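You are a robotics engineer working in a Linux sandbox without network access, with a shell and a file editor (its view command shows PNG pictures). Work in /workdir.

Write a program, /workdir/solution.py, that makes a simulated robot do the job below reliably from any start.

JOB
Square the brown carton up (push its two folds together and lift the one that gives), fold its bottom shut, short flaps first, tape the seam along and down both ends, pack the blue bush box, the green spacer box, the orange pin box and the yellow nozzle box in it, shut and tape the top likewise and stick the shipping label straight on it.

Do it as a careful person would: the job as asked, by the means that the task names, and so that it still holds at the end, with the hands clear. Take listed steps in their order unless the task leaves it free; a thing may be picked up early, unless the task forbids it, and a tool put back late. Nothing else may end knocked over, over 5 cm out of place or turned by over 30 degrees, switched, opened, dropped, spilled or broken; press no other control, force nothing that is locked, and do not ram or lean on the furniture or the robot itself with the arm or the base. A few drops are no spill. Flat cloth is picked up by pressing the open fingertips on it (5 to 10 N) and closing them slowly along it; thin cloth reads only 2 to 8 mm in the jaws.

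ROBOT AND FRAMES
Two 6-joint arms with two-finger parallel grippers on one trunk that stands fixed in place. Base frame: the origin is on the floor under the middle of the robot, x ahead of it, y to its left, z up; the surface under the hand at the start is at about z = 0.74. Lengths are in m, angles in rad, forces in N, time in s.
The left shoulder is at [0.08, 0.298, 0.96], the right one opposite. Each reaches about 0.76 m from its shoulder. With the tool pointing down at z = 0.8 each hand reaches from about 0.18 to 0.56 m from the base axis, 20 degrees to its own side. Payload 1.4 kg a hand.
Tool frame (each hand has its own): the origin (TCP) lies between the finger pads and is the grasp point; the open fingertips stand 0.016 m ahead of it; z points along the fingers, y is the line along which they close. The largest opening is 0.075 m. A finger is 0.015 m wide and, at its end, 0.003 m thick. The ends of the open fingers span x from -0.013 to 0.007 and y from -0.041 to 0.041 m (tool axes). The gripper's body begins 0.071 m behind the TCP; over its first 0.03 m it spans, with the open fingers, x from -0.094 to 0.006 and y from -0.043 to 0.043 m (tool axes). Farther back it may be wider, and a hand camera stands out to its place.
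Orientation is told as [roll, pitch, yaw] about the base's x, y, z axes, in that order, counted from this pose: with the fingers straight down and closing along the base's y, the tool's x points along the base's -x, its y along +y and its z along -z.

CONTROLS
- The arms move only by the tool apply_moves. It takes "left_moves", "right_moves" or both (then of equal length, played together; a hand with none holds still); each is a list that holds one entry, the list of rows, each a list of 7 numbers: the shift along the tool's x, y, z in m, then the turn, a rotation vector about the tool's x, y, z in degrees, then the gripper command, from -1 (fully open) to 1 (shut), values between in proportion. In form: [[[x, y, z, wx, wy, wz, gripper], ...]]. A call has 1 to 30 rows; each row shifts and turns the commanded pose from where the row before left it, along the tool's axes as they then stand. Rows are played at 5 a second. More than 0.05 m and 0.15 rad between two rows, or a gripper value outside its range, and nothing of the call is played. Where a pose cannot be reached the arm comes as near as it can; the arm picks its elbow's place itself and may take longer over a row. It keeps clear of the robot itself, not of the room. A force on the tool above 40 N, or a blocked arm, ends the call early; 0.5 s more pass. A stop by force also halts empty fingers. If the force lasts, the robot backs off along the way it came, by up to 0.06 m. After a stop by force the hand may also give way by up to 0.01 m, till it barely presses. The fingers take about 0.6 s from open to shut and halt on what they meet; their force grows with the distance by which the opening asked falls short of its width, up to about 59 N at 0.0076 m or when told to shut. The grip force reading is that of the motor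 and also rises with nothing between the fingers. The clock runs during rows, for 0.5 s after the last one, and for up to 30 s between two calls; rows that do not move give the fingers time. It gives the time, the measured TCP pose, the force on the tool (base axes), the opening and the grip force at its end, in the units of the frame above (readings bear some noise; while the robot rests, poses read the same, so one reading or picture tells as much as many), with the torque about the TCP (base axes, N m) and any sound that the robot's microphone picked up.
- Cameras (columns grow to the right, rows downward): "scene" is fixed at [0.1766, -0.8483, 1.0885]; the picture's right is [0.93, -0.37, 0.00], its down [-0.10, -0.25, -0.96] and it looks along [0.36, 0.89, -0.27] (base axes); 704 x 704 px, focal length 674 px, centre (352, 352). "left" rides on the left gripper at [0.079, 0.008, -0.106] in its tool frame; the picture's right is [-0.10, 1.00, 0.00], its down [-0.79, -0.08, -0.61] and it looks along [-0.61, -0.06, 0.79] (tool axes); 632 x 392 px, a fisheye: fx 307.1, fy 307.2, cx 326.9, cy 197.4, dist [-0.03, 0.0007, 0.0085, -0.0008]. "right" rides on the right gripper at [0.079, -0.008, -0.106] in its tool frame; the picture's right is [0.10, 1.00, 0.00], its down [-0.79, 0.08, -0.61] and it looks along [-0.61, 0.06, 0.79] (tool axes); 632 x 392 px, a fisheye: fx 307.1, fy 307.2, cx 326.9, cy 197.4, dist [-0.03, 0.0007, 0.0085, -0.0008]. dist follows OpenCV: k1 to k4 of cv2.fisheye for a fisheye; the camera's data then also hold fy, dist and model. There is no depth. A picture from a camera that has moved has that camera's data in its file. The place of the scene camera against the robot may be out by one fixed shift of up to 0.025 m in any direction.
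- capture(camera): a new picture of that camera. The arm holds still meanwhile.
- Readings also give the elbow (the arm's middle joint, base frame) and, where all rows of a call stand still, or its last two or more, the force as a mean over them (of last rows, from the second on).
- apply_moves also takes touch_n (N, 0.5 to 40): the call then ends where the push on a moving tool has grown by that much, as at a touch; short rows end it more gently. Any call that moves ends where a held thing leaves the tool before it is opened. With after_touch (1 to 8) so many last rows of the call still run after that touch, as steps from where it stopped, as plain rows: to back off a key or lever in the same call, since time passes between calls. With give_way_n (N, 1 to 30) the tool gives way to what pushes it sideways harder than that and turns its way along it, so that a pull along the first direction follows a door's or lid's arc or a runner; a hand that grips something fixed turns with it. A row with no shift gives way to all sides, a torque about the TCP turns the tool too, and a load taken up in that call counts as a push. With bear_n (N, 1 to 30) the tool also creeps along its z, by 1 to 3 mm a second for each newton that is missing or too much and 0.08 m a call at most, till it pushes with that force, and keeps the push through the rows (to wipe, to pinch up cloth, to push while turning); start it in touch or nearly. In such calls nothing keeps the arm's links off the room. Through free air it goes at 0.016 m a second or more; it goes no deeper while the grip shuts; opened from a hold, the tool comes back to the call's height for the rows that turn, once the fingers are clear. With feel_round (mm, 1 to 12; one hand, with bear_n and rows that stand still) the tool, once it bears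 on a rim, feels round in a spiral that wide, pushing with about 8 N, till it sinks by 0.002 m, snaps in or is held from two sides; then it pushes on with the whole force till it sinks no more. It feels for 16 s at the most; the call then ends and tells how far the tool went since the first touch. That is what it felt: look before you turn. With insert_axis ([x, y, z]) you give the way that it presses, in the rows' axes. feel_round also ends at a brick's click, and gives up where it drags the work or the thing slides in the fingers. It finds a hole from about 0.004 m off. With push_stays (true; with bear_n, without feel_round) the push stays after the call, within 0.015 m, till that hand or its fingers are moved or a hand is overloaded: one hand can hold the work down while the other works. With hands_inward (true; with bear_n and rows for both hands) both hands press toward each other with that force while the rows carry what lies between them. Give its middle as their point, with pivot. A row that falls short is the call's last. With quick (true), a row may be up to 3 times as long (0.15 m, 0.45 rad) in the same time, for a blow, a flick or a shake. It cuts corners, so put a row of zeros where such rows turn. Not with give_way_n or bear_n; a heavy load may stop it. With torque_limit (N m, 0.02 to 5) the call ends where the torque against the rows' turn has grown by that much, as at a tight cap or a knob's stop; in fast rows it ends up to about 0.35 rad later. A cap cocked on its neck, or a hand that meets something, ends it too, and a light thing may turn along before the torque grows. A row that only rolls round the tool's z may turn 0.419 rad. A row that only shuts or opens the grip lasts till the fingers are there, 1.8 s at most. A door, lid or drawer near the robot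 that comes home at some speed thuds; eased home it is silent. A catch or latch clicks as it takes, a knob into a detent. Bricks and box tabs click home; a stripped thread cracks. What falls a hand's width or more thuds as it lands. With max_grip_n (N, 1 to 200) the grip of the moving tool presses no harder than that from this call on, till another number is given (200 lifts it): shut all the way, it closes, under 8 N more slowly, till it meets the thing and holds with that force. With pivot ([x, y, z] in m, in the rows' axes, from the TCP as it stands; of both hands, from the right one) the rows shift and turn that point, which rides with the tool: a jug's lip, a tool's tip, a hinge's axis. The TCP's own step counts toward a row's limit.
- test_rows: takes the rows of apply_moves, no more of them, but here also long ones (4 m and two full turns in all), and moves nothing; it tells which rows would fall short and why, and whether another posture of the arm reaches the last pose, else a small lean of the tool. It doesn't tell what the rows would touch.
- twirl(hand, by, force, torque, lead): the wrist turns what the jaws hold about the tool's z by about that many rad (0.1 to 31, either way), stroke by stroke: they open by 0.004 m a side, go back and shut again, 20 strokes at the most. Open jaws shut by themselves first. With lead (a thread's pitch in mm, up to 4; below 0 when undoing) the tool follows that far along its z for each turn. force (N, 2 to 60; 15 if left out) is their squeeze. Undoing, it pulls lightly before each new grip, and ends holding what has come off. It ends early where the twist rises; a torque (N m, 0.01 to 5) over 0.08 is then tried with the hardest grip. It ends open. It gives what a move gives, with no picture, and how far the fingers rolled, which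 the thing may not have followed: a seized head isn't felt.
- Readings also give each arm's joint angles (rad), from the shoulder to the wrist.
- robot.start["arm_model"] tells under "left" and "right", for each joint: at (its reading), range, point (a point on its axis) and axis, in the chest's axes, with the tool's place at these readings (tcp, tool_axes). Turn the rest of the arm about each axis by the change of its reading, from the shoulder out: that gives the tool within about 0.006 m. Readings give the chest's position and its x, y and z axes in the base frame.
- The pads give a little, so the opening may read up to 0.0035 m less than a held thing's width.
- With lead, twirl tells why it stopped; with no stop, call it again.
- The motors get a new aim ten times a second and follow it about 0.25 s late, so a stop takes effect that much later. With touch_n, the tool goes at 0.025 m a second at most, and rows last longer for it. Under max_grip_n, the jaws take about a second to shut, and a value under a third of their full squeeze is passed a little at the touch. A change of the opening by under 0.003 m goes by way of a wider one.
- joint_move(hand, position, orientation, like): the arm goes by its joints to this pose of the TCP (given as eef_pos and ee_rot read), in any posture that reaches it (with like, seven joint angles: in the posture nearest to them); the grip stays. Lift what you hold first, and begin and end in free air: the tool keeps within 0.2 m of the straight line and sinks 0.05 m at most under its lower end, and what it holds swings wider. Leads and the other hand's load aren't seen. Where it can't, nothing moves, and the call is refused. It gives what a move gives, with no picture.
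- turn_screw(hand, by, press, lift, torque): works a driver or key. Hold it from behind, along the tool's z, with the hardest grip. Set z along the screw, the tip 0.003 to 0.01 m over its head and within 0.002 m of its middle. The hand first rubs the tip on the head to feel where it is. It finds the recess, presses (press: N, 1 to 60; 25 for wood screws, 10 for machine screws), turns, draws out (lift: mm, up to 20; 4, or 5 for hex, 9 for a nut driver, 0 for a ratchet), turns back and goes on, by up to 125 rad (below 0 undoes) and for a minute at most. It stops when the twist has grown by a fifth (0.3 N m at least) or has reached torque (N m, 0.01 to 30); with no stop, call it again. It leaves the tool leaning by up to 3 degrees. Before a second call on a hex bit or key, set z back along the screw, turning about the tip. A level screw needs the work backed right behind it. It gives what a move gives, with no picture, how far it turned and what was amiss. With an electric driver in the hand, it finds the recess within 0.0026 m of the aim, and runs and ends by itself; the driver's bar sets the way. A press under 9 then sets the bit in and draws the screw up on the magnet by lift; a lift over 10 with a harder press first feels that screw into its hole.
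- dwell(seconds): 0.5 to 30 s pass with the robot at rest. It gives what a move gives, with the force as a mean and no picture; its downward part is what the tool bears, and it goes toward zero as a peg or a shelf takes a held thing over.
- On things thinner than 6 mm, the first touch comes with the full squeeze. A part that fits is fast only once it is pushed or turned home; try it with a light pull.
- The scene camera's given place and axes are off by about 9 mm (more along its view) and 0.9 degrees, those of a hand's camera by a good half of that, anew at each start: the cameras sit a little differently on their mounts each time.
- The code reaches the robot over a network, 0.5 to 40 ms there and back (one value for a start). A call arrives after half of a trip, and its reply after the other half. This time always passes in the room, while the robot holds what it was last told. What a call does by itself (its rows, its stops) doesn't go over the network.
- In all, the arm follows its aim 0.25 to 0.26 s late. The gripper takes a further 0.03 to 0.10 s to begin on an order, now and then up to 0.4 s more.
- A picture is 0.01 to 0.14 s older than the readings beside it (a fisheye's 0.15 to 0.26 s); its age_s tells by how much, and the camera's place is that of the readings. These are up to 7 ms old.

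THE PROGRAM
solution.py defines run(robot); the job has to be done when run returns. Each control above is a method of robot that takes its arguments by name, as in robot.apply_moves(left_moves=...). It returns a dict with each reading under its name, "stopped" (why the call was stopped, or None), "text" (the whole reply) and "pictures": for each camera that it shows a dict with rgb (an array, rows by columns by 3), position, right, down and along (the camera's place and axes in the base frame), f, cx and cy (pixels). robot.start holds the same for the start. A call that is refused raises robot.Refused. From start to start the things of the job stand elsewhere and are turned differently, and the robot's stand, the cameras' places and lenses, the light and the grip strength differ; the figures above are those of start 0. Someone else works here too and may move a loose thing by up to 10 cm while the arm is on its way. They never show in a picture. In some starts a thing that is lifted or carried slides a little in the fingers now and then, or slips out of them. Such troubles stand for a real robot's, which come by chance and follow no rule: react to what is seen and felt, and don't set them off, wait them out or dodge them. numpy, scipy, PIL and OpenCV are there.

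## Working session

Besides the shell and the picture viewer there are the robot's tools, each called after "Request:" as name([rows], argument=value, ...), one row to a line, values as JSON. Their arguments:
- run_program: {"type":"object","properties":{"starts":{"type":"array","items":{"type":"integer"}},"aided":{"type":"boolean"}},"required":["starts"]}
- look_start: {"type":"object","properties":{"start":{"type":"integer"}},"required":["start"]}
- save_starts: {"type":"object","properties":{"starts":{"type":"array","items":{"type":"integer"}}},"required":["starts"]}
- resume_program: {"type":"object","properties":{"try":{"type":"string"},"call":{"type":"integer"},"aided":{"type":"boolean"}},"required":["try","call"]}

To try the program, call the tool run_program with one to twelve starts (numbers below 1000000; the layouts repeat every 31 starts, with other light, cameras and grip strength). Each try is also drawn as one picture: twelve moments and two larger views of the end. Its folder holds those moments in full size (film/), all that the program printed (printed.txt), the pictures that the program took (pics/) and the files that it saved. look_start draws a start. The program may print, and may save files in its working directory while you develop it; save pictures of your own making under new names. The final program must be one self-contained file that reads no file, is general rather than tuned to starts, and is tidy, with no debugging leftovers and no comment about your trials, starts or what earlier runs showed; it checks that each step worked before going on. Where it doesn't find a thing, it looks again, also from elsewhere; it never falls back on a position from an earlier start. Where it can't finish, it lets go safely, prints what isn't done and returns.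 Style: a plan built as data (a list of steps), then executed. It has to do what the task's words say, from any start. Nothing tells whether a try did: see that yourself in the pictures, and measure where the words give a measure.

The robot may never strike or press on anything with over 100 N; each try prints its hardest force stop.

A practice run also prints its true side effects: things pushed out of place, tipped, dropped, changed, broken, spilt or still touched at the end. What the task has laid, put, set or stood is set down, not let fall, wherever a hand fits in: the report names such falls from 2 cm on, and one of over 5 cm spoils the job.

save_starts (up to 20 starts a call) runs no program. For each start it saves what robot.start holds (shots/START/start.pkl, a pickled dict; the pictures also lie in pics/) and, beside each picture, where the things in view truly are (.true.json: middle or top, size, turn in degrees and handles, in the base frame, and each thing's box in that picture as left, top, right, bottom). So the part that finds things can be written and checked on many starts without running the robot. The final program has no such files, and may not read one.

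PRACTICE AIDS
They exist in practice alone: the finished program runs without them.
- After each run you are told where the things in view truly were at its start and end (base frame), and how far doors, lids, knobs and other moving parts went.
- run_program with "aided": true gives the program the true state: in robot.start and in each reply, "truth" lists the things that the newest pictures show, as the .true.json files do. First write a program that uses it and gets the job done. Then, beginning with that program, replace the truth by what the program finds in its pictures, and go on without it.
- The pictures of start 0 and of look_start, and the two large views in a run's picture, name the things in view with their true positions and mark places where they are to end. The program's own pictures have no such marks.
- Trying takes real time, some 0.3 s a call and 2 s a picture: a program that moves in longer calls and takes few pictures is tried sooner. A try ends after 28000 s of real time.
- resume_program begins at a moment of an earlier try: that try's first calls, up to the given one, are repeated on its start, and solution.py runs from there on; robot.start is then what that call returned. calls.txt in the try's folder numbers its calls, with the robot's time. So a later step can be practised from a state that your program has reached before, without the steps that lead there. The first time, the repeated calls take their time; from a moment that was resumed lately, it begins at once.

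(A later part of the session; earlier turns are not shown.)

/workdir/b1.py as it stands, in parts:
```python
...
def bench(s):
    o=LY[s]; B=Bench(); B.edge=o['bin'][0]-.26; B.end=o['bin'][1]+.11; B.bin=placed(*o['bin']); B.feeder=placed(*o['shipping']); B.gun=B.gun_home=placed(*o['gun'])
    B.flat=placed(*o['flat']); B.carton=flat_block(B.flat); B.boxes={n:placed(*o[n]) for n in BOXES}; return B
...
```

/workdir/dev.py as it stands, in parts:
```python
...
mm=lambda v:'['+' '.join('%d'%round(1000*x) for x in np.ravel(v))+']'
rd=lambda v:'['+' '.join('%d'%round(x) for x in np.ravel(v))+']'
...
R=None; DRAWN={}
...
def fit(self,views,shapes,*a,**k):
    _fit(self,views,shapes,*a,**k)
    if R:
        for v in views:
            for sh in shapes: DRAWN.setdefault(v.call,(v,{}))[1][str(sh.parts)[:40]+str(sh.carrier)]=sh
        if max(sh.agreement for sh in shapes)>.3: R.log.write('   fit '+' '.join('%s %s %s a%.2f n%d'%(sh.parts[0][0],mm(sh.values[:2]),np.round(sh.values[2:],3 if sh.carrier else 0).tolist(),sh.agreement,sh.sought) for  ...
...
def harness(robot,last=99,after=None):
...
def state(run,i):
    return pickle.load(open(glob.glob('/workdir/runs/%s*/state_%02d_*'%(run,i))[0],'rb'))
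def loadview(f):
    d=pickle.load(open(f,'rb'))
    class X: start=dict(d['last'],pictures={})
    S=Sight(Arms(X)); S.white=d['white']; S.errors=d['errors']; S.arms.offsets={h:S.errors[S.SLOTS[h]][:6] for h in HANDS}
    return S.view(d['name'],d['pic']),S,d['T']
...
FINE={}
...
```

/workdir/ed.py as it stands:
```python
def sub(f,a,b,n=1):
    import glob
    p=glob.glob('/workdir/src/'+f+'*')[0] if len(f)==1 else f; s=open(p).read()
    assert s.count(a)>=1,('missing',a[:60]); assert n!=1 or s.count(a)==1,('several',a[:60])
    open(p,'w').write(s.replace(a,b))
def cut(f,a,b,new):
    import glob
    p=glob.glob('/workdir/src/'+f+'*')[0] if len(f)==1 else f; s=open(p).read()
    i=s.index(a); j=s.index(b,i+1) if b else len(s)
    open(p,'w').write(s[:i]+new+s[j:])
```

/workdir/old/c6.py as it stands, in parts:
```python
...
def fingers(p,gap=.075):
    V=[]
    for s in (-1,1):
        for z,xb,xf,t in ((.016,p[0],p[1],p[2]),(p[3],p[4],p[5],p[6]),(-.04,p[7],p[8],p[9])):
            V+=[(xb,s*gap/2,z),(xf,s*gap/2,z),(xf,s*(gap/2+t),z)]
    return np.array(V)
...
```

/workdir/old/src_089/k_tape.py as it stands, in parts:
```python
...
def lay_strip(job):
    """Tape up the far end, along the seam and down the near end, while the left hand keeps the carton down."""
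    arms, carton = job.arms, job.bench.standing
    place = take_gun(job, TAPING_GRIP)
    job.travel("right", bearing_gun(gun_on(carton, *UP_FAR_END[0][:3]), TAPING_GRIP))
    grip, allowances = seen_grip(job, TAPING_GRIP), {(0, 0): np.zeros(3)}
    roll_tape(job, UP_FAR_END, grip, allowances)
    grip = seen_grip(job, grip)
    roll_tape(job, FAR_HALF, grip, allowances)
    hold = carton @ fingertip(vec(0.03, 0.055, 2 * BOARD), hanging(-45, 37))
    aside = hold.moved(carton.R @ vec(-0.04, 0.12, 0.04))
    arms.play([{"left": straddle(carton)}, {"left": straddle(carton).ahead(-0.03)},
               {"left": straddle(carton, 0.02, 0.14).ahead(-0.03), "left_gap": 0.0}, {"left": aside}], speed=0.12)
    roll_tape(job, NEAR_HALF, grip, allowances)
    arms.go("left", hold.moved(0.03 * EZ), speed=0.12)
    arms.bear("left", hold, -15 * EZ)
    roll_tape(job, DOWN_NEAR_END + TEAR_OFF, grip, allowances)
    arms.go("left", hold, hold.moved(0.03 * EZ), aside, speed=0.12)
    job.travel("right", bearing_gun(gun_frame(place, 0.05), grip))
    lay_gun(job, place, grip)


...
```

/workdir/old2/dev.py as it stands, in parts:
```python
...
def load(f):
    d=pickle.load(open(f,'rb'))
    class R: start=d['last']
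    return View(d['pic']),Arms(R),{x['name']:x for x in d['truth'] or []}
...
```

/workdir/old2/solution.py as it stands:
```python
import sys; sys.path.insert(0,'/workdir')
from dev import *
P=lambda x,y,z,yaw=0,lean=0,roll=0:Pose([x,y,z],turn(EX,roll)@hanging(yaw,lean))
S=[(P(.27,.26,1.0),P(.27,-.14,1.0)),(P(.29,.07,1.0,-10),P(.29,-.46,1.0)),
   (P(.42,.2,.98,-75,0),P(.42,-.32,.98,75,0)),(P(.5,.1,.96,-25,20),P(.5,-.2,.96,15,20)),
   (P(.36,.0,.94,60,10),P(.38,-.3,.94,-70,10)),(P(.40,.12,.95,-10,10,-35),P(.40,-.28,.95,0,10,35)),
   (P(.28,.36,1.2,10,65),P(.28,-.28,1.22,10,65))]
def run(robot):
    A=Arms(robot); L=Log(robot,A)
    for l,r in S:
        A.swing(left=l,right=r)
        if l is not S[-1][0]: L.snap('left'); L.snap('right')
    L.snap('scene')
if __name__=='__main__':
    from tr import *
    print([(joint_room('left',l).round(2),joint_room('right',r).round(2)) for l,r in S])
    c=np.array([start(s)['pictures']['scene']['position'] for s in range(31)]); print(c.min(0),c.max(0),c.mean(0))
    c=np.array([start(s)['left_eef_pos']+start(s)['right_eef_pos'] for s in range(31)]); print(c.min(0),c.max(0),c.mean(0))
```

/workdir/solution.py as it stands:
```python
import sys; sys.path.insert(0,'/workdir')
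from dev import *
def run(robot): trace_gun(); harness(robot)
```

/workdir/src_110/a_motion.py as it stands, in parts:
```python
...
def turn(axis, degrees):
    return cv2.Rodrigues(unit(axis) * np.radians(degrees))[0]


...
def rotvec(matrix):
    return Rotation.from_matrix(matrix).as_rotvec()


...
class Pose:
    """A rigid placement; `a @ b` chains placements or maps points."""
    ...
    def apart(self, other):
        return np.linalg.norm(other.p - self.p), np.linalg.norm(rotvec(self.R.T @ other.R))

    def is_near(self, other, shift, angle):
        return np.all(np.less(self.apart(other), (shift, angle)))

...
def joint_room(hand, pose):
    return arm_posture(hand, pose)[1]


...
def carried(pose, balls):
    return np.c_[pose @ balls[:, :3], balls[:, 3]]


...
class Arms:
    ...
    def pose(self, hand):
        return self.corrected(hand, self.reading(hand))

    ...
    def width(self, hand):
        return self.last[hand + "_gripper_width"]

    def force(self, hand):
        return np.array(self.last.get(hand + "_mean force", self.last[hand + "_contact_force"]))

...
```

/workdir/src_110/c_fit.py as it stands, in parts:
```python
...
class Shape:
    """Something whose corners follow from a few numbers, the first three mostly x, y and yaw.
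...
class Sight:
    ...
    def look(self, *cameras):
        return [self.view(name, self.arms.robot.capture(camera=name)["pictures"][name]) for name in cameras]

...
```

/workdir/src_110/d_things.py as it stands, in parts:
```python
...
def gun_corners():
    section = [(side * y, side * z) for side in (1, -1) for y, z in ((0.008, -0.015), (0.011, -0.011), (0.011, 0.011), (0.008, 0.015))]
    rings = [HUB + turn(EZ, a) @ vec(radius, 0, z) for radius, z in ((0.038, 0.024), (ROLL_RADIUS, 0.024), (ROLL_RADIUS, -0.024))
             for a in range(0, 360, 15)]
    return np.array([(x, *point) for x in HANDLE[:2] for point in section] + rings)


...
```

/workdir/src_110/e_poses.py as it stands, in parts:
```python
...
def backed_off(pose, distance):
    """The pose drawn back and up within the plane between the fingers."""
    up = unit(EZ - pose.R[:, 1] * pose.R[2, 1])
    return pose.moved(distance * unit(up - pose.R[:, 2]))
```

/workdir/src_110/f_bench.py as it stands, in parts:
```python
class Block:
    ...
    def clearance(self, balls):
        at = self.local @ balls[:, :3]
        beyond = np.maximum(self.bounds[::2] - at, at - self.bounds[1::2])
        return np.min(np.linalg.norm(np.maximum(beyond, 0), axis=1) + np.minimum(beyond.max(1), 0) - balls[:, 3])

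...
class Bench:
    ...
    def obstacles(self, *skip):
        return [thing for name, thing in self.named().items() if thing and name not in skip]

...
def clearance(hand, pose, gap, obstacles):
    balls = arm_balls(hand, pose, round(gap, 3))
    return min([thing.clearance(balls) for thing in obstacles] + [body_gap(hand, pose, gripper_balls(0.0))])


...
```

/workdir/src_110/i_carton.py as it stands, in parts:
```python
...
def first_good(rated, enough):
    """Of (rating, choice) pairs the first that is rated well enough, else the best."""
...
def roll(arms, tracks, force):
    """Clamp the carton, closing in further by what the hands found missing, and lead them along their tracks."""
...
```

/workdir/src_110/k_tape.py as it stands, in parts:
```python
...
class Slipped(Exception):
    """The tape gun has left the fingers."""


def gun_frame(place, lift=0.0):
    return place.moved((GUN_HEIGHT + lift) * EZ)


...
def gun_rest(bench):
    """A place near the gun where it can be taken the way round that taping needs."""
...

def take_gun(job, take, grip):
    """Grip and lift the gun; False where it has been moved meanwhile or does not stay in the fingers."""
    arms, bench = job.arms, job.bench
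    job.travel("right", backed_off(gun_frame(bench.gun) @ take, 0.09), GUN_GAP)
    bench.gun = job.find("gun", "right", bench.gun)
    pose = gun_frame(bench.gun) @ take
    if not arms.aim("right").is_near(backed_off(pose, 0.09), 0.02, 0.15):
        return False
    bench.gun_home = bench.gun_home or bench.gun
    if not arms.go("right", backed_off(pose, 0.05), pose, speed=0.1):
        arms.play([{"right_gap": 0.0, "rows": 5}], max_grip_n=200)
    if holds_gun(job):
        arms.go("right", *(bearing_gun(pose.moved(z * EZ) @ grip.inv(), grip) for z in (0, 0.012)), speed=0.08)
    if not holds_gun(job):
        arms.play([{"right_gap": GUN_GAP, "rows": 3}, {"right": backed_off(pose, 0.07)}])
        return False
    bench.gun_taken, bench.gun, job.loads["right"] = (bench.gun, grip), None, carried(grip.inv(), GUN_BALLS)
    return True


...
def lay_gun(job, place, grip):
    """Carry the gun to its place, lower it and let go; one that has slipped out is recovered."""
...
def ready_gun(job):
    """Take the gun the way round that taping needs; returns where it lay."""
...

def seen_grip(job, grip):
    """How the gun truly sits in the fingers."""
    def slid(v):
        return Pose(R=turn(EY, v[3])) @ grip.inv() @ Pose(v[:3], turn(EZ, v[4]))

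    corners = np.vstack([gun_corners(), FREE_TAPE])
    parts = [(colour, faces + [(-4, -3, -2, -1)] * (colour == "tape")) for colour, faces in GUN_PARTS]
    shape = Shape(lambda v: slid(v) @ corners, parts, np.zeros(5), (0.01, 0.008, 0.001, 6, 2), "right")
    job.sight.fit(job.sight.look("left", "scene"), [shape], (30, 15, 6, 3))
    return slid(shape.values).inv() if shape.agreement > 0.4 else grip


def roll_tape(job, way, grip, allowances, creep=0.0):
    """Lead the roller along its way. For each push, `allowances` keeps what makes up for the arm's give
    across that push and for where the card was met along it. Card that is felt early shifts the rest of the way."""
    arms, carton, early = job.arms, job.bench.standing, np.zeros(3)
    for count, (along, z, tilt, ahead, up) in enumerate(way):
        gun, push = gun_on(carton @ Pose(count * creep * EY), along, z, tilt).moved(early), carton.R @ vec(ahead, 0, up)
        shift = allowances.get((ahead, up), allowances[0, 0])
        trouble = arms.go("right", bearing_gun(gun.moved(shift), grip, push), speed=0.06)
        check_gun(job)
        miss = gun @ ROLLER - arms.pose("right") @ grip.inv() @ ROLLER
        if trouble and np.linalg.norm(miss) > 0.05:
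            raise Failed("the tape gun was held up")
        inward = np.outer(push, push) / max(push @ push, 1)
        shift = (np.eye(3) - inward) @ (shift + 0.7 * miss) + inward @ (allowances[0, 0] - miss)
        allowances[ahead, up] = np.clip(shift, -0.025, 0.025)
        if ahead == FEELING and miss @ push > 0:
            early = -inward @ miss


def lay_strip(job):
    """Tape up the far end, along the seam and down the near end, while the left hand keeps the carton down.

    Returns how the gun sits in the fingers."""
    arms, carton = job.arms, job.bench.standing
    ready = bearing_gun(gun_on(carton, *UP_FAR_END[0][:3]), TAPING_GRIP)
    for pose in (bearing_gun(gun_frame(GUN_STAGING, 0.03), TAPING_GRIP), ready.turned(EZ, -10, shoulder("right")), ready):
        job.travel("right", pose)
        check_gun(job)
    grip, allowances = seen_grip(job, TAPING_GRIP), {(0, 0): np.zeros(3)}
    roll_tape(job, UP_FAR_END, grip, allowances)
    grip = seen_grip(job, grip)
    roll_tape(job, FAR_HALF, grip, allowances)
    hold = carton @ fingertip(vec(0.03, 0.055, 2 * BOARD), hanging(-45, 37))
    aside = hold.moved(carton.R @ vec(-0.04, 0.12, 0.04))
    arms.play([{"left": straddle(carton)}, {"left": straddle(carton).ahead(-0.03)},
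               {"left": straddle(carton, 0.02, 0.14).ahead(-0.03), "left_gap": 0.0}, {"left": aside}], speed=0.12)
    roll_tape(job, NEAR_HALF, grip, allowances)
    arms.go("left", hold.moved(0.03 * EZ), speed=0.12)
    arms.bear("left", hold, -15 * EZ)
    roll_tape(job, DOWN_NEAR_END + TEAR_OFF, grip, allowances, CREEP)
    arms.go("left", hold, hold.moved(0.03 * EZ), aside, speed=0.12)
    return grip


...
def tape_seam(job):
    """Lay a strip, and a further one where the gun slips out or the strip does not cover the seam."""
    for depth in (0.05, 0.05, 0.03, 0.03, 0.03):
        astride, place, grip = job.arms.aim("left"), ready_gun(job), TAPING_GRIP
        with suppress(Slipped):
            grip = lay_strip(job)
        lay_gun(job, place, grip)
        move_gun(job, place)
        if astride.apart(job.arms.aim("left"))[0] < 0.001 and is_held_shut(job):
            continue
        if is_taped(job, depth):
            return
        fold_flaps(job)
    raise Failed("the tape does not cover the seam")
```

```bash
cd /workdir && sed -n '/^class Shape/,$p' src/c_fit.py; grep -n "def first_good" -A12 src/*.py; sed -n '170,190p' src/m_label.py; sed -n '50,125p' src/g_job.py
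```

```text
class Shape:
    """Something whose corners follow from a few numbers, the first three mostly x, y and yaw.

    `parts` pairs a colour with the faces whose joint outline it fills; `spread` is how far each
    number may lie off its guess; `carrier` is the hand in whose tool axes the corners are given."""

    def __init__(self, build, parts, values, spread, carrier=None):
        self.build, self.parts, self.carrier = build, parts, carrier
        self.values, self.spread = vec(*values), vec(*spread)
        self.sought = self.agreeing = 0
        self.doubt = self.spread

    @property
    def place(self):
        return placed(*self.values[:3])

    @property
    def agreement(self):
        return self.agreeing / (self.sought + 5)


class Sight:
    """Takes pictures, fits shapes to them and learns the errors of joints and camera mounts."""

    SLOTS = {"left": slice(0, 12), "right": slice(12, 24), "scene": slice(24, 30)}
    ARM_ERRORS = np.r_[[0.06] * 6, [0.005] * 3, [0.006] * 3]
    SCENE_ERRORS = np.r_[[0.02] * 3, [0.016] * 3]
    ARM_PLAY = vec(0.004, 0.003, 0.003, 0.007, 0.008, 0.01)
    SCENE_PLAY = np.r_[[0.001] * 3, [0.001] * 3]

    def __init__(self, arms):
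        self.arms = arms
        self.errors = np.zeros(30)
        self.white = {name: white_of(np.asarray(p["rgb"])) for name, p in arms.robot.start["pictures"].items()}

    def look(self, *cameras):
        return [self.view(name, self.arms.robot.capture(camera=name)["pictures"][name]) for name in cameras]

    def view(self, name, picture):
        view = View(picture, self.white[name])
        view.name, view.play, view.mount = name, np.zeros(6), view.pose
        view.angles = {h: arm_posture(h, self.arms.reading(h))[0] for h in HANDS}
        if name in HANDS:
            view.mount = self.arms.reading(name).inv() @ view.pose
        view.beyond, view.widths = view.hidden, {h: round(self.arms.width(h), 3) for h in HANDS}
        self.hide_arms(view)
        return view

    def hide_arms(self, view):
        self.aim(view)
        view.hidden = view.beyond.copy()
        for h in HANDS:
            view.hide(arm_balls(h, view.tools[h], view.widths[h]))

    def aim(self, view):
        """Put the camera where the errors say; returns how it shifts and turns with each of them."""
        errors = self.errors[self.SLOTS[view.name]]
        angles = {h: view.angles[h] + self.errors[self.SLOTS[h]][:6] + view.play * (h == view.name) for h in HANDS}
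        view.tools = {h: arm_pose(h, angles[h]) for h in HANDS}
        if view.name not in HANDS:
            view.pose = nudged(view.mount, errors + view.play)
            return np.eye(6)
        tool, joints = view.tools[view.name], twists(view.name, angles[view.name])
        view.pose = tool @ nudged(view.mount, errors[6:])
        joints[:, :3] += np.cross(joints[:, 3:], view.pose.p - tool.p)
        return np.vstack([joints, np.kron(np.eye(2), tool.R.T)])

    def error_prior(self):
        """Inverse covariance of the errors; the joints' offsets nearly cancel at the fingertips."""
        prior = np.diag(np.r_[self.ARM_ERRORS, self.ARM_ERRORS, self.SCENE_ERRORS] ** -2)
        for h in HANDS:
            shifts = twists(h, arm_posture(h, Pose((0.34, 0.3 * SIDE[h], 0.87), DOWN))[0])[:, :3] / 0.0025
            first = self.SLOTS[h].start
            prior[first:first + 6, first:first + 6] += shifts @ shifts.T
        return prior

    def fit(self, views, shapes, reaches=(12, 6, 3), learn=False):
        """Move the shapes (and, to learn, the cameras) till their outlines lie on those in the views."""
        ends = 30 + np.cumsum([0] + [len(s.values) for s in shapes] + [6] * len(views))
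        slots = {id(item): np.arange(a, b) for item, a, b in zip([*shapes, *views], ends, ends[1:])}
        plays = [self.ARM_PLAY if v.name in HANDS else self.SCENE_PLAY for v in views]
        prior = np.diag(np.concatenate([np.full(30, 1e-6)] + [s.spread for s in shapes] + plays) ** -2)
        guess = np.concatenate([self.errors] + [s.values for s in shapes] + [np.zeros(6 * len(views))])
        if learn:
            prior[:30, :30], guess[:30] = self.error_prior(), 0
        now = np.concatenate([self.errors] + [s.values for s in shapes] + [v.play for v in views])
        for reach in reaches:
            matches = [(view, shape, *found) for view in views for shape in shapes
                       for found in self.matches(view, shape, reach)]
            for _ in range(3):
                normal, slope = prior.copy(), prior @ (now - guess)
                motions = {id(v): self.aim(v) for v in views}
                built = {id(s): np.array([s.build(s.values + step) for step in
                                          1e-4 * np.eye(len(s.values) + 1, len(s.values), -1)]) for s in shapes}
                for shape in shapes:
                    shape.sought = shape.agreeing = 0
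                for view, shape, mix, outward, found, sought in matches:
                    points = mix @ built[id(shape)]
                    points = view.tools[shape.carrier] @ points if shape.carrier else points
                    probed = np.sum((view.project(points[0] + 1e-5 * np.eye(4, 3, -1)[:, None]) - found) * outward, -1)
                    miss, pull = probed[0], (probed[1:] - probed[0]).T / 1e-5
                    by_error = -np.c_[pull, np.cross(points[0] - view.pose.p, pull)] @ motions[id(view)].T
                    by_error[:, :6] *= shape.carrier != view.name
                    by_value = np.sum((points[1:] - points[0]) * pull, -1).T / 1e-4
                    rows = np.c_[by_error, by_value, by_error[:, :6]]
                    index = np.r_[np.arange(30)[self.SLOTS[view.name]], slots[id(shape)], slots[id(view)]]
                    weight = 0.5 / (max(0.8, reach / 4) ** 2 + miss ** 2)
                    normal[np.ix_(index, index)] += rows.T @ (rows * weight[:, None])
                    slope[index] += rows.T @ (weight * miss)
                    shape.sought += sought
                    shape.agreeing += np.sum(np.abs(miss) < 2)
                now = now - np.linalg.solve(normal, slope)
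                self.errors = now[:30]
                for shape in shapes:
                    shape.values = now[slots[id(shape)]]
                for view in views:
                    view.play = now[slots[id(view)]]
        doubt = np.sqrt(np.diag(np.linalg.inv(normal)))
        for shape in shapes:
            shape.doubt = doubt[slots[id(shape)]]
        for view in views:
            self.aim(view)
        self.arms.offsets = {h: self.errors[self.SLOTS[h]][:6] for h in HANDS}

    def heed(self, views):
        """Till the next fit, also allow for the play that the arms had in these views."""
        for view in views:
            if view.name in HANDS:
                self.arms.offsets[view.name] = self.errors[self.SLOTS[view.name]][:6] + view.play

    def matches(self, view, shape, reach):
        if shape.carrier in HANDS and not len(shape.values) and shape.carrier != view.name:
            return []
        self.aim(view)
        corners = shape.build(shape.values)
        corners = view.tools[shape.carrier] @ corners if shape.carrier else corners
        hidden = view.hidden if len(shape.values) else view.beyond
        return [outline_matches(view, corners, faces, view.solid(colour), hidden, reach)
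                for colour, faces in shape.parts]


CELL = 0.003


def level_grid(region, z):
    x0, x1, y0, y1 = region
    x, y = np.meshgrid(np.arange(x0, x1, CELL), np.arange(y0, y1, CELL))
    return np.dstack([x, y, np.full_like(x, z)])


def evidence(views, colour, points):
    """From -1 to 1: how far the views agree that the points show the colour."""
    votes, seen = 0.0, 0.3
    for view in views:
        pixels = view.project(points)
        votes = votes + sample((2.0 * view.mask(colour) - 1) * ~view.hidden, pixels)
        seen = seen + sample(~view.hidden, pixels)
    return votes / seen


def search(views, layers, region, yaws):
    """The x, y and yaw at which a pattern fits best, and its score from -1 to 1.

    Each layer gives a colour, a height, a weight and a rectangle, less a second one if there is one."""
    half = int(1.42 * max(np.abs(layer[3]).max() for layer in layers) / CELL) + 1
    patch = level_grid((-half * CELL, (half + 0.5) * CELL) * 2, 0)
    maps = [evidence(views, colour, level_grid(region, TABLE + z)) for colour, z, *_ in layers]
    best = (-1.0, None)
    for yaw in yaws:
        x, y, _ = (patch @ turn(EZ, yaw)).transpose(2, 0, 1)
        score = 0
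        for seen, (_, _, weight, *areas) in zip(maps, layers):
            kernel = np.logical_xor.reduce([(x > x0) & (x < x1) & (y > y0) & (y < y1) for x0, x1, y0, y1 in areas])
            score = score + weight * cv2.filter2D(seen, -1, kernel / kernel.sum(), borderType=cv2.BORDER_CONSTANT)
        row, column = np.unravel_index(np.argmax(score), score.shape)
        best = max(best, (score.max() / sum(abs(layer[2]) for layer in layers),
                          (region[0] + column * CELL, region[2] + row * CELL, yaw)))
    return best[::-1]
src/i_carton.py:16:def first_good(rated, enough):
src/i_carton.py-17-    """Of (rating, choice) pairs the first that is rated well enough, else the best."""
src/i_carton.py-18-    best = (-np.inf, None)
src/i_carton.py-19-    for pair in rated:
src/i_carton.py-20-        best = pair if pair[0] > best[0] else best
src/i_carton.py-21-        if best[0] >= enough:
src/i_carton.py-22-            break
src/i_carton.py-23-    return best
src/i_carton.py-24-
src/i_carton.py-25-
src/i_carton.py-26-def best_of(hand, choices, track, obstacles=(), gap=0.0, enough=0.03):
src/i_carton.py-27-    """The margin and the first choice whose track leaves the hand enough of it, else the one that leaves most."""
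src/i_carton.py-28-    best = (-np.inf, None)
    arms.go("right", *(pose for at in product((0.02, 0, -0.02), (0, -0.026, 0.026)) for pose in dab(*at)), speed=0.08)
    arms.go("right", lookout(bench.standing), gap=OPENING)
    views = job.sight.look("right", "scene")
    find_carton(job, SHUT, views=views)
    label = lying_label(job, views, bench.standing @ LABEL_SPOT, 0.002)
    if not label or abs(wrap(label.yaw - bench.standing.yaw)) > 5:
        raise Failed("the label does not lie straight on the carton")


def stand_clear(job):
    """Put down what is still held, and take both hands out of the way."""
    arms, bench = job.arms, job.bench
    if bench.gun_home and not bench.gun and holds_gun(job):
        lay_gun(job, *bench.gun_taken)
    for h in HANDS:
        if job.loads[h] is not None and not job.has_lost(h):
            arms.go(h, arms.aim(h).moved((TABLE + 0.03 - arms.aim(h).p[2]) * EZ), touch_n=10)
        job.loads[h] = None
        arms.play([{h + "_gap": min(OPENING, arms.width(h) + 0.015), "rows": 3}])
        job.travel(h, resting(h), OPENING)
        first, last = 0, len(ways)
        at_ends = [room(stops[first]), room(stops[last])]

        @lru_cache(maxsize=None)
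        def lack(a, b):
            worst = 0.0
            for q in np.linspace(stops[a], stops[b], 2 + int(np.abs(stops[a] - stops[b]).max() / 0.07)):
                wanted = [np.minimum(rooms - 0.002 + 0.05 * np.abs(q - stops[end]).max(), 0.025)
                          for rooms, end in zip(at_ends, (first, last))]
                worst = max(worst, np.max(np.minimum(*wanted) - room(q)))
            return worst

        best = None
        for a, b in sorted(product(range(last), range(last, 2 * last)), key=sum):
            short = max(lack(first, a), lack(a, b), lack(b, last))
            if best is None or short < best[0] - 0.001:
                best = (short, a, b)
            if short < 0.001:
                break
        return [arm_pose(hand, stops[i]) for i in best[1:] if i not in (first, last)] + [goal]

    def travel(self, hand, goal, gap=None):
        """Move through free air; after a knock, rise and try again. Ends early where a load slips out."""
        arms = self.arms
        for _ in range(3):
            legs = [{hand: pose} for pose in self.route(hand, goal)]
            if gap is not None:
                legs[-1][hand + "_gap"] = gap
            trouble = arms.swing(*legs)
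            if not trouble and self.loads[hand] is None:
                arms.settle(hand)
            if not trouble or arms.lag(hand, goal) < 0.015 or self.has_lost(hand):
                return
            homeward = unit((resting(hand).p - arms.aim(hand).p) * (1, 1, 0))
            arms.go(hand, arms.aim(hand).moved(0.02 * homeward + 0.05 * EZ), speed=0.1)
        raise Failed(f"the {hand} arm is held up on its way")

    def travel_both(self, goals, gaps):
        """Move one hand after the other, first the one that is more in the other's way."""
        def room(hand):
            other = HANDS[hand == "left"]
            return min(ball_gap(self.balls(hand, goals[hand]), self.balls(other, self.arms.aim(other))), 0.08)

        order = sorted(HANDS, key=room, reverse=True)
        if room(order[0]) < 0.025:
            self.travel(order[1], resting(order[1]))
        for h in order:
            self.travel(h, goals[h], gaps[h] if isinstance(gaps, dict) else gaps)

    def has_lost(self, hand):
        told = "left the tool" in (self.arms.last.get("stopped") or "")
        return self.loads[hand] is not None and (told or self.arms.width(hand) < 0.012)

    def go_and_see(self, hand, target, distance, elsewhere=False):
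        """Bring the hand to where its camera has a good view of the target."""
        now, other = self.arms.aim(hand).p, HANDS[hand == "left"]
        obstacles, other_arm = self.bench.obstacles(), self.balls(other, self.arms.aim(other))
        choices = []
        for radius, aside, z in product((0.2, 0.28, 0.36, 0.44), (0, 20, -20, 40, -40, 60, -60), (-0.04, 0.03, 0.1)):
            place = shoulder(hand) + turn(EZ, bearing(hand, target) + aside) @ vec(radius, 0, z)
            pose, poor = watching(hand, target, place)
            poor += 3 * abs(np.linalg.norm(pose @ CAMERA - target) - distance) + 2 * max(0, 0.05 - SIDE[hand] * place[1])
            poor += bool(self.bench.screens(pose @ CAMERA, target, 0.02)) + self.bench.carton.screens(pose @ CAMERA, target, 0.02)
            choices.append((poor - z + elsewhere * (np.linalg.norm(place - now) < 0.11), pose))
        for _, pose in sorted(choices, key=lambda choice: choice[0]):
            balls = self.balls(hand, pose)
            if min(thing.clearance(balls) for thing in obstacles) > 0.03 and ball_gap(balls, other_arm) > 0.05:
                return self.travel(hand, pose)
        return None

    def pattern(self, name, floor=TABLE):
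        """What to search for: layers, the shape to fit, the yaws to try and the least score."""
        if name in BOXES:
            form = (name, self.bench.sizes[name], self.bench.label_up[name], floor)
            return box_layers(*form), partial(box_shape, *form), range(0, 180, 12), 0.25
        return {"flat": (flat_layers(), flat_shape, range(-60, 61, 5), 0.4),
```

```bash
cd /workdir && cat > e.py <<'EOF'
from ed import *
cut('k','def seen_grip(','def roll_tape(','''def seen_grip(job):
    """Look how the gun truly sits in the fingers."""
    def slid(v):
        return Pose(R=turn(EY, v[3])) @ grip.inv() @ Pose(v[:3], turn(EZ, v[4]))

    def fitted(swing):
        shape = Shape(lambda v: slid(v) @ corners, parts, (0, 0, 0, swing, 0), (0.01, 0.008, 0.001, 6, 2), "right")
        job.sight.fit(views, [shape], (30, 15, 6, 3))
        return shape.agreement, slid(shape.values).inv()

    (place, grip), views = job.bench.gun_taken, job.sight.look("left", "scene")
    corners = np.vstack([gun_corners(), FREE_TAPE])
    parts = [(colour, faces + [(-4, -3, -2, -1)] * (colour == "tape")) for colour, faces in GUN_PARTS]
    agreement, seen = first_good(map(fitted, (0, -12, -24, -36, 12)), 0.55)
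    note_gun(job, place, seen if agreement > 0.4 else grip)
    return job.bench.gun_taken[1]


''')
sub('k','''    bench.gun_taken, bench.gun, job.loads["right"] = (bench.gun, grip), None, carried(grip.inv(), GUN_BALLS)
''','''    note_gun(job, bench.gun, grip)
''')
sub('k','''def take_gun(job''','''def note_gun(job, place, grip):
    """Keep in mind where the held gun lay and how it sits in the fingers."""
    job.bench.gun_taken, job.bench.gun, job.loads["right"] = (place, grip), None, carried(grip.inv(), GUN_BALLS)


def take_gun(job''')
sub('k','''while the left hand keeps the carton down.

    Returns how the gun sits in the fingers."""''','''while the left hand keeps the carton down."""''')
sub('k','''    grip, allowances = seen_grip(job, TAPING_GRIP), {(0, 0): np.zeros(3)}
''','''    grip, allowances = seen_grip(job), {(0, 0): np.zeros(3)}
    if not grip.is_near(TAPING_GRIP, 0.03, 0.15):
        raise Slipped
''')
sub('k','grip = seen_grip(job, grip)','grip = seen_grip(job)')
sub('k','''aside, speed=0.12)
    return grip
''','''aside, speed=0.12)
''')
sub('k','''        astride, place, grip = job.arms.aim("left"), ready_gun(job), TAPING_GRIP
        with suppress(Slipped):
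            grip = lay_strip(job)
        lay_gun(job, place, grip)
''','''        astride, place = job.arms.aim("left"), ready_gun(job)
        with suppress(Slipped):
            lay_strip(job)
        lay_gun(job, *job.bench.gun_taken)
''')
sub('k','"""The tape gun has left the fingers."""','"""The tape gun has left the fingers, or swung too far in them."""')
sub('k','where the gun slips out or','where the gun slips or')
EOF
python3 e.py; cat > t.py <<'EOF'
import sys; sys.path.insert(0,'/workdir')
from dev import *
job=state('110_start1006',14)[0]
X=[loadview('runs/110_start1006/v%03d.pkl'%c) for c in (503,504)]
job.sight=X[-1][1]; job.arms=job.sight.arms; job.sight.look=lambda *a:[x[0] for x in X]
f=job.sight.fit
def ff(v,s,*a):
    f(v,s,*a); print(s[0].values,s[0].agreement,s[0].sought)
job.sight.fit=ff
place=job.bench.gun; note_gun(job,place,TAPING_GRIP); g=seen_grip(job); print(g.apart(TAPING_GRIP))
for d in sorted(glob.glob('runs/110_*')):
    job=state(d[5:],6)[0]; place=job.bench.gun
    if joint_room("right", gun_frame(place) @ TAPING_GRIP) < 0.05: place=gun_rest(job.bench)
    o=''
    for sw in (0,-12,-24,-36):
        g=(Pose(R=turn(EY,sw))@TAPING_GRIP.inv()).inv(); p=gun_frame(place)@g
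        o+=' | %.2f %.2f %.3f'%(joint_room('right',p),joint_room('right',backed_off(p,.09)),clearance('right',p,.02,job.bench.obstacles('gun','handle')))
    print(d,o)
EOF
python3 t.py
```

```text
[  0.005   0.001  -0.    -13.237  -2.533] 0.3333333333333333 109
[  0.022   0.     -0.    -23.535  -0.917] 0.725 115
(np.float64(0.021964262343686612), np.float64(0.41106846509704803))
runs/110_start1006  | 0.31 0.33 0.008 | 0.38 0.42 0.008 | 0.44 0.52 0.009 | 0.50 0.64 -0.009
runs/110_start1009  | 0.35 0.36 0.008 | 0.41 0.45 0.003 | 0.47 0.54 0.001 | 0.53 0.52 -0.009
runs/110_start1040  | 0.34 0.36 0.008 | 0.40 0.45 0.004 | 0.46 0.53 0.002 | 0.52 0.53 -0.009
runs/110_start174  | 0.26 0.28 0.008 | 0.31 0.35 0.002 | 0.36 0.42 -0.001 | 0.39 0.50 -0.009
runs/110_start177  | 0.27 0.29 0.008 | 0.32 0.36 0.008 | 0.36 0.43 0.009 | 0.40 0.51 -0.009
runs/110_start185  | 0.34 0.32 0.008 | 0.40 0.40 0.008 | 0.45 0.43 0.009 | 0.51 0.41 -0.009
runs/110_start2000  | 0.35 0.37 0.008 | 0.41 0.45 0.008 | 0.47 0.51 0.009 | 0.53 0.48 -0.009
runs/110_start2001  | 0.34 0.36 0.008 | 0.40 0.45 0.006 | 0.46 0.54 0.005 | 0.52 0.53 -0.009
runs/110_start2002  | 0.34 0.19 0.008 | 0.39 0.30 0.008 | 0.45 0.34 0.009 | 0.40 0.30 -0.009
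runs/110_start2003  | 0.27 0.29 0.008 | 0.32 0.36 0.004 | 0.36 0.43 0.001 | 0.40 0.51 -0.009
```

```bash
cd /workdir && cat >> dev.py <<'EOF'
def trace_roll():
    FINE['roll']=''
    global _play
    p0=_play; rec=[]
    def p(self,legs,**k):
        r=p0(self,legs,**k)
        if 'roll' in [f.name for f in traceback.extract_stack()]:
            rec.append(dict(n=R.n,T=R.now,pose={h:self.pose(h) for h in HANDS},aim={h:self.aim(h) for h in HANDS},F={h:self.force(h) for h in HANDS},w=self.width('right')))
            pickle.dump(rec,open('roll.pk','wb'))
        return r
    _play=p
EOF
cat > solution.py <<'EOF'
import sys; sys.path.insert(0,'/workdir')
from dev import *
def run(robot): trace_roll(); FINE['roll']='scene'; harness(robot,7)
EOF
```

```text
(no output)
```

Request:
resume_program(try="110_start177", call=307, aided=true)

```text
start 177: the program ran to its end; ended at 599 s after 83 calls; force stops 0; side effects: none; picture: runs/111_start177/film.png
truly, at the start (base frame, m): blue bush box middle [0.431, 0.242, 0.759], turned 151.0 degrees; brown carton inside top [0.432, -0.206, 0.828], turned -79.0 degrees; green spacer box middle [0.573, 0.008, 0.757], turned 175.0 degrees; orange pin box middle [0.557, 0.134, 0.755], turned 170.0 degrees; yellow nozzle box middle [0.737, -0.049, 0.758], turned 84.0 degrees; shipping label middle [0.726, 0.076, 0.815], turned -96.0 degrees; brown carton left bottom flap middle [0.381, -0.18, 0.749], turned to 0.0 degrees (shut 90.0, open 0.0); brown carton front bottom flap middle [0.384, -0.215, 0.742], turned to 0.0 degrees (shut 90.0, open 0.0); brown carton left wall middle [0.469, -0.163, 0.749], turned to 2.0 degrees (shut 90.0, open 0.0); brown carton back bottom flap middle [0.415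, -0.382, 0.752], turned to 0.0 degrees (shut 90.0, open 0.0); brown carton left top flap middle [0.558, -0.146, 0.749], turned to 0.0 degrees (shut 90.0, open 0.0); brown carton front top flap middle [0.568, -0.18, 0.742], turned to 0.0 degrees (shut 90.0, open 0.0); brown carton right bottom flap middle [0.426, -0.416, 0.745], turned to -0.0 degrees (shut 90.0, open 0.0); brown carton back wall middle [0.508, -0.365, 0.752], turned to 178.0 degrees (shut 90.0, open 0.0); brown carton right wall middle [0.514, -0.399, 0.745], turned to 2.0 degrees (shut 90.0, open 0.0)
truly, at the end (base frame, m): brown carton middle [0.427, -0.224, 0.792], turned 154.0 degrees; blue bush box middle [0.431, 0.242, 0.759], turned 151.0 degrees; green spacer box middle [0.393, 0.164, 0.757], turned -121.0 degrees; orange pin box middle [0.398, 0.326, 0.755], turned 115.0 degrees; yellow nozzle box middle [0.513, 0.13, 0.758], turned 88.0 degrees; shipping label middle [0.726, 0.076, 0.815], turned -96.0 degrees; brown carton right top flap middle [0.355, -0.091, 0.882], turned to 0.9 degrees (shut 90.0, open 0.0); brown carton back top flap middle [0.5, -0.067, 0.886], turned to 1.3 degrees (shut 90.0, open 0.0); brown carton right wall middle [0.355, -0.091, 0.792], turned to 88.6 degrees (shut 90.0, open 0.0); brown carton back wall middle [0.501, -0.066, 0.792], turned to 91.4 degrees (shut 90.0, open 0.0); brown carton front top flap middle [0.427, -0.223, 0.886], turned to 0.4 degrees (shut 90.0, open 0.0); brown carton back bottom flap middle [0.481, -0.105, 0.742], turned to 90.1 degrees (shut 90.0, open 0.0); notes bin middle [0.62, 0.265, 0.802], turned -90.0 degrees; brown carton left top flap middle [0.573, -0.199, 0.882], turned to 0.0 degrees (shut 90.0, open 0.0); label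 feeder middle [0.752, 0.073, 0.777], turned -96.0 degrees; brown carton left wall middle [0.573, -0.199, 0.792], turned to 88.6 degrees (shut 90.0, open 0.0)
truly, parts that move: brown carton left bottom flap turns from 90 (shut) to 0 (open) degrees: 0 at the start, 0 to 163.4 on the way, 95.2 at the end; brown carton front bottom flap turns from 90 (shut) to 0 (open) degrees: 0 at the start, -1.8 to 90.3 on the way, 90.1 at the end; brown carton left wall turns from 90 (shut) to 0 (open) degrees: 2 at the start, 2 to 135 on the way, 88.6 at the end; brown carton back bottom flap turns from 90 (shut) to 0 (open) degrees: 0 at the start, -0.2 to 90.3 on the way, 90.1 at the end; brown carton left top flap turns from 90 (shut) to 0 (open) degrees: 0 at the start, 0 to 0 on the way, 0 at the end; brown carton front top flap turns from 90 (shut) to 0 (open) degrees: 0 at the start, -1.4 to 9.9 on the way, 0.4 at the end; brown carton right bottom flap turns from 90 (shut) to 0 (open) degrees: -0 at the start, -0 to 104.1 on the way, 89.9 at the end; brown carton back wall turns from 90 (shut) to 0 (open) degrees: 178 at the start, 45 to 178 on the way, 91.4 at the end
from 110_start177/state_07_307_488.5.pk 0.0007
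7#390
```

```bash
cd /workdir && cat > t.py <<'EOF'
import sys; sys.path.insert(0,'/workdir')
from dev import *
rec=pickle.load(open(sys.argv[1]+'/roll.pk','rb'))
# carton frame: bottom-up, middle of walls
M={'brown carton':(0,-.0865,0),'brown carton back wall':(0,.0865,0),'brown carton right wall':(.122,0,0),'brown carton left wall':(-.122,0,0),
'brown carton front bottom flap':(0,-.0435,.0505),'brown carton back bottom flap':(0,.0435,.0505),'brown carton front top flap':(0,-.0865,-.094),'brown carton back top flap':(0,.0865,-.094),
'brown carton right top flap':(.122,0,-.09),'brown carton left top flap':(-.122,0,-.09),'brown carton right bottom flap':(.079,0,.047)}
for r in rec:
    ks=[k for k in M if k in r['T']]
    A=np.array([M[k] for k in ks]); B=np.array([r['T'][k]['centre'] for k in ks])
    if len(ks)<3: print(r['n'],ks); continue
    Rm,e=Rotation.align_vectors(B-B.mean(0),A-A.mean(0)); Rm=Rm.as_matrix(); K=Pose(B.mean(0)-Rm@A.mean(0),Rm)
    P=r['pose']; w=r['w']
    print(r['n'],len(ks),'%.3f'%e,'K',mm(K.p),rd(Rotation.from_matrix(Rm).as_euler('ZXY',degrees=True)),'L',mm(K.inv()@P['left']@(TIP+vec(.007,0,0))),'R',*[mm(K.inv()@P['right']@(TIP+vec(.007,s*w/2,0))) for s in(-1,1)],'F',rd(r['F']['left']),rd(r['F']['right']),'rot',rd(P['right'].R.T@np.degrees(rotvec(P['right'].R@r['aim']['right'].R.T))))
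EOF
python3 t.py runs/111_start177
```

```text
317 9 0.004 K [490 -76 876] [-27 0 0] L [-8 93 6] R [-17 -86 -21] [12 -85 31] F [6 0 -1] [-1 0 3] rot [0 0 0]
319 9 0.004 K [489 -75 877] [-27 0 0] L [-8 91 6] R [-18 -85 -21] [11 -84 31] F [-4 5 1] [-4 -7 0] rot [0 -1 0]
321 9 0.004 K [489 -75 877] [-27 0 0] L [-8 90 6] R [-18 -85 -21] [11 -84 31] F [3 7 0] [-3 -7 -2] rot [0 -2 0]
323 9 0.004 K [489 -75 892] [-27 0 1] L [-8 91 8] R [-18 -84 -21] [12 -84 31] F [8 6 -2] [-4 -7 1] rot [1 -2 1]
325 9 0.004 K [483 -86 917] [-25 0 15] L [-8 91 6] R [-18 -85 -21] [11 -84 31] F [-3 6 0] [-3 -6 -2] rot [0 -2 1]
327 9 0.004 K [477 -98 933] [-23 -1 30] L [-8 91 4] R [-18 -84 -22] [12 -83 30] F [7 6 -2] [-4 -5 -2] rot [0 -2 1]
329 9 0.004 K [471 -110 938] [-21 -3 44] L [-7 91 4] R [-18 -84 -22] [12 -83 30] F [6 6 -2] [-5 -4 1] rot [0 -1 0]
331 9 0.004 K [465 -120 931] [-17 -2 59] L [-7 92 3] R [-18 -84 -23] [12 -83 29] F [5 6 -2] [-4 -3 -1] rot [0 -2 0]
333 9 0.004 K [459 -132 913] [-14 -2 74] L [-6 91 2] R [-18 -84 -23] [12 -83 29] F [6 5 -3] [-4 -3 0] rot [0 -2 0]
335 9 0.004 K [453 -143 883] [-12 -1 89] L [-3 91 2] R [-19 -84 -23] [12 -83 29] F [2 6 0] [-1 -8 -2] rot [0 -1 -1]
337 9 0.003 K [452 -144 864] [-12 1 90] L [-2 91 1] R [-18 -84 -23] [12 -83 29] F [-1 7 3] [-5 -5 0] rot [0 -1 0]
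339 9 0.003 K [453 -144 864] [-12 1 90] L [2 94 1] R [-18 -85 -23] [13 -85 29] F [0 0 2] [0 -1 0] rot [0 0 0]
341 9 0.003 K [453 -144 864] [-12 1 90] L [3 116 2] R [-19 -105 -21] [11 -105 31] F [2 -1 -2] [-3 2 2] rot [0 0 0]
358 9 0.004 K [453 -140 863] [-12 1 90] L [2 93 -28] R [26 -86 -33] [-31 -85 -13] F [2 0 0] [-1 -2 0] rot [0 0 0]
360 9 0.004 K [453 -140 864] [-12 1 90] L [1 91 -29] R [26 -84 -35] [-31 -84 -13] F [-1 6 -1] [1 -6 -1] rot [0 -2 0]
362 9 0.004 K [453 -141 864] [-12 1 90] L [1 91 -30] R [26 -84 -34] [-30 -83 -13] F [-4 10 2] [-1 -7 -1] rot [0 -2 1]
364 9 0.004 K [453 -140 882] [-12 0 90] L [-1 91 -29] R [26 -83 -35] [-31 -83 -14] F [1 6 -2] [-2 -6 1] rot [0 -2 0]
366 8 0.003 K [457 -146 890] [-16 -1 104] L [0 91 -31] R [26 -84 -35] [-30 -83 -14] F [-3 8 -2] [0 -7 -2] rot [0 -2 0]
368 8 0.003 K [460 -148 892] [-17 -1 119] L [1 91 -32] R [26 -83 -36] [-30 -83 -14] F [-1 8 -1] [-2 -6 0] rot [0 -2 0]
370 9 0.004 K [461 -149 886] [-20 -2 134] L [3 91 -32] R [27 -84 -35] [-29 -83 -14] F [0 8 0] [-2 -8 -2] rot [-1 -2 0]
372 9 0.004 K [463 -149 871] [-22 -2 149] L [5 91 -32] R [28 -84 -35] [-28 -83 -14] F [-3 7 0] [-3 -5 0] rot [-1 -2 0]
374 9 0.004 K [465 -148 846] [-24 -2 164] L [7 90 -31] R [29 -84 -36] [-28 -83 -14] F [-5 9 1] [-4 -5 1] rot [-1 -2 0]
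376 9 0.003 K [464 -146 816] [-25 -2 178] L [8 90 -30] R [29 -84 -35] [-27 -83 -14] F [-3 6 0] [-5 -4 1] rot [-1 -2 1]
378 9 0.004 K [464 -145 792] [-26 0 -180] L [8 90 -29] R [29 -84 -35] [-27 -84 -14] F [1 7 3] [-5 -5 3] rot [-1 -2 1]
380 9 0.004 K [464 -145 792] [-26 0 -180] L [8 93 -25] R [29 -86 -35] [-27 -85 -14] F [-7 3 2] [0 -1 -2] rot [0 0 0]
382 9 0.004 K [464 -145 792] [-26 0 -180] L [6 114 -25] R [29 -106 -37] [-27 -106 -17] F [4 -1 0] [-2 1 2] rot [0 0 0]
```

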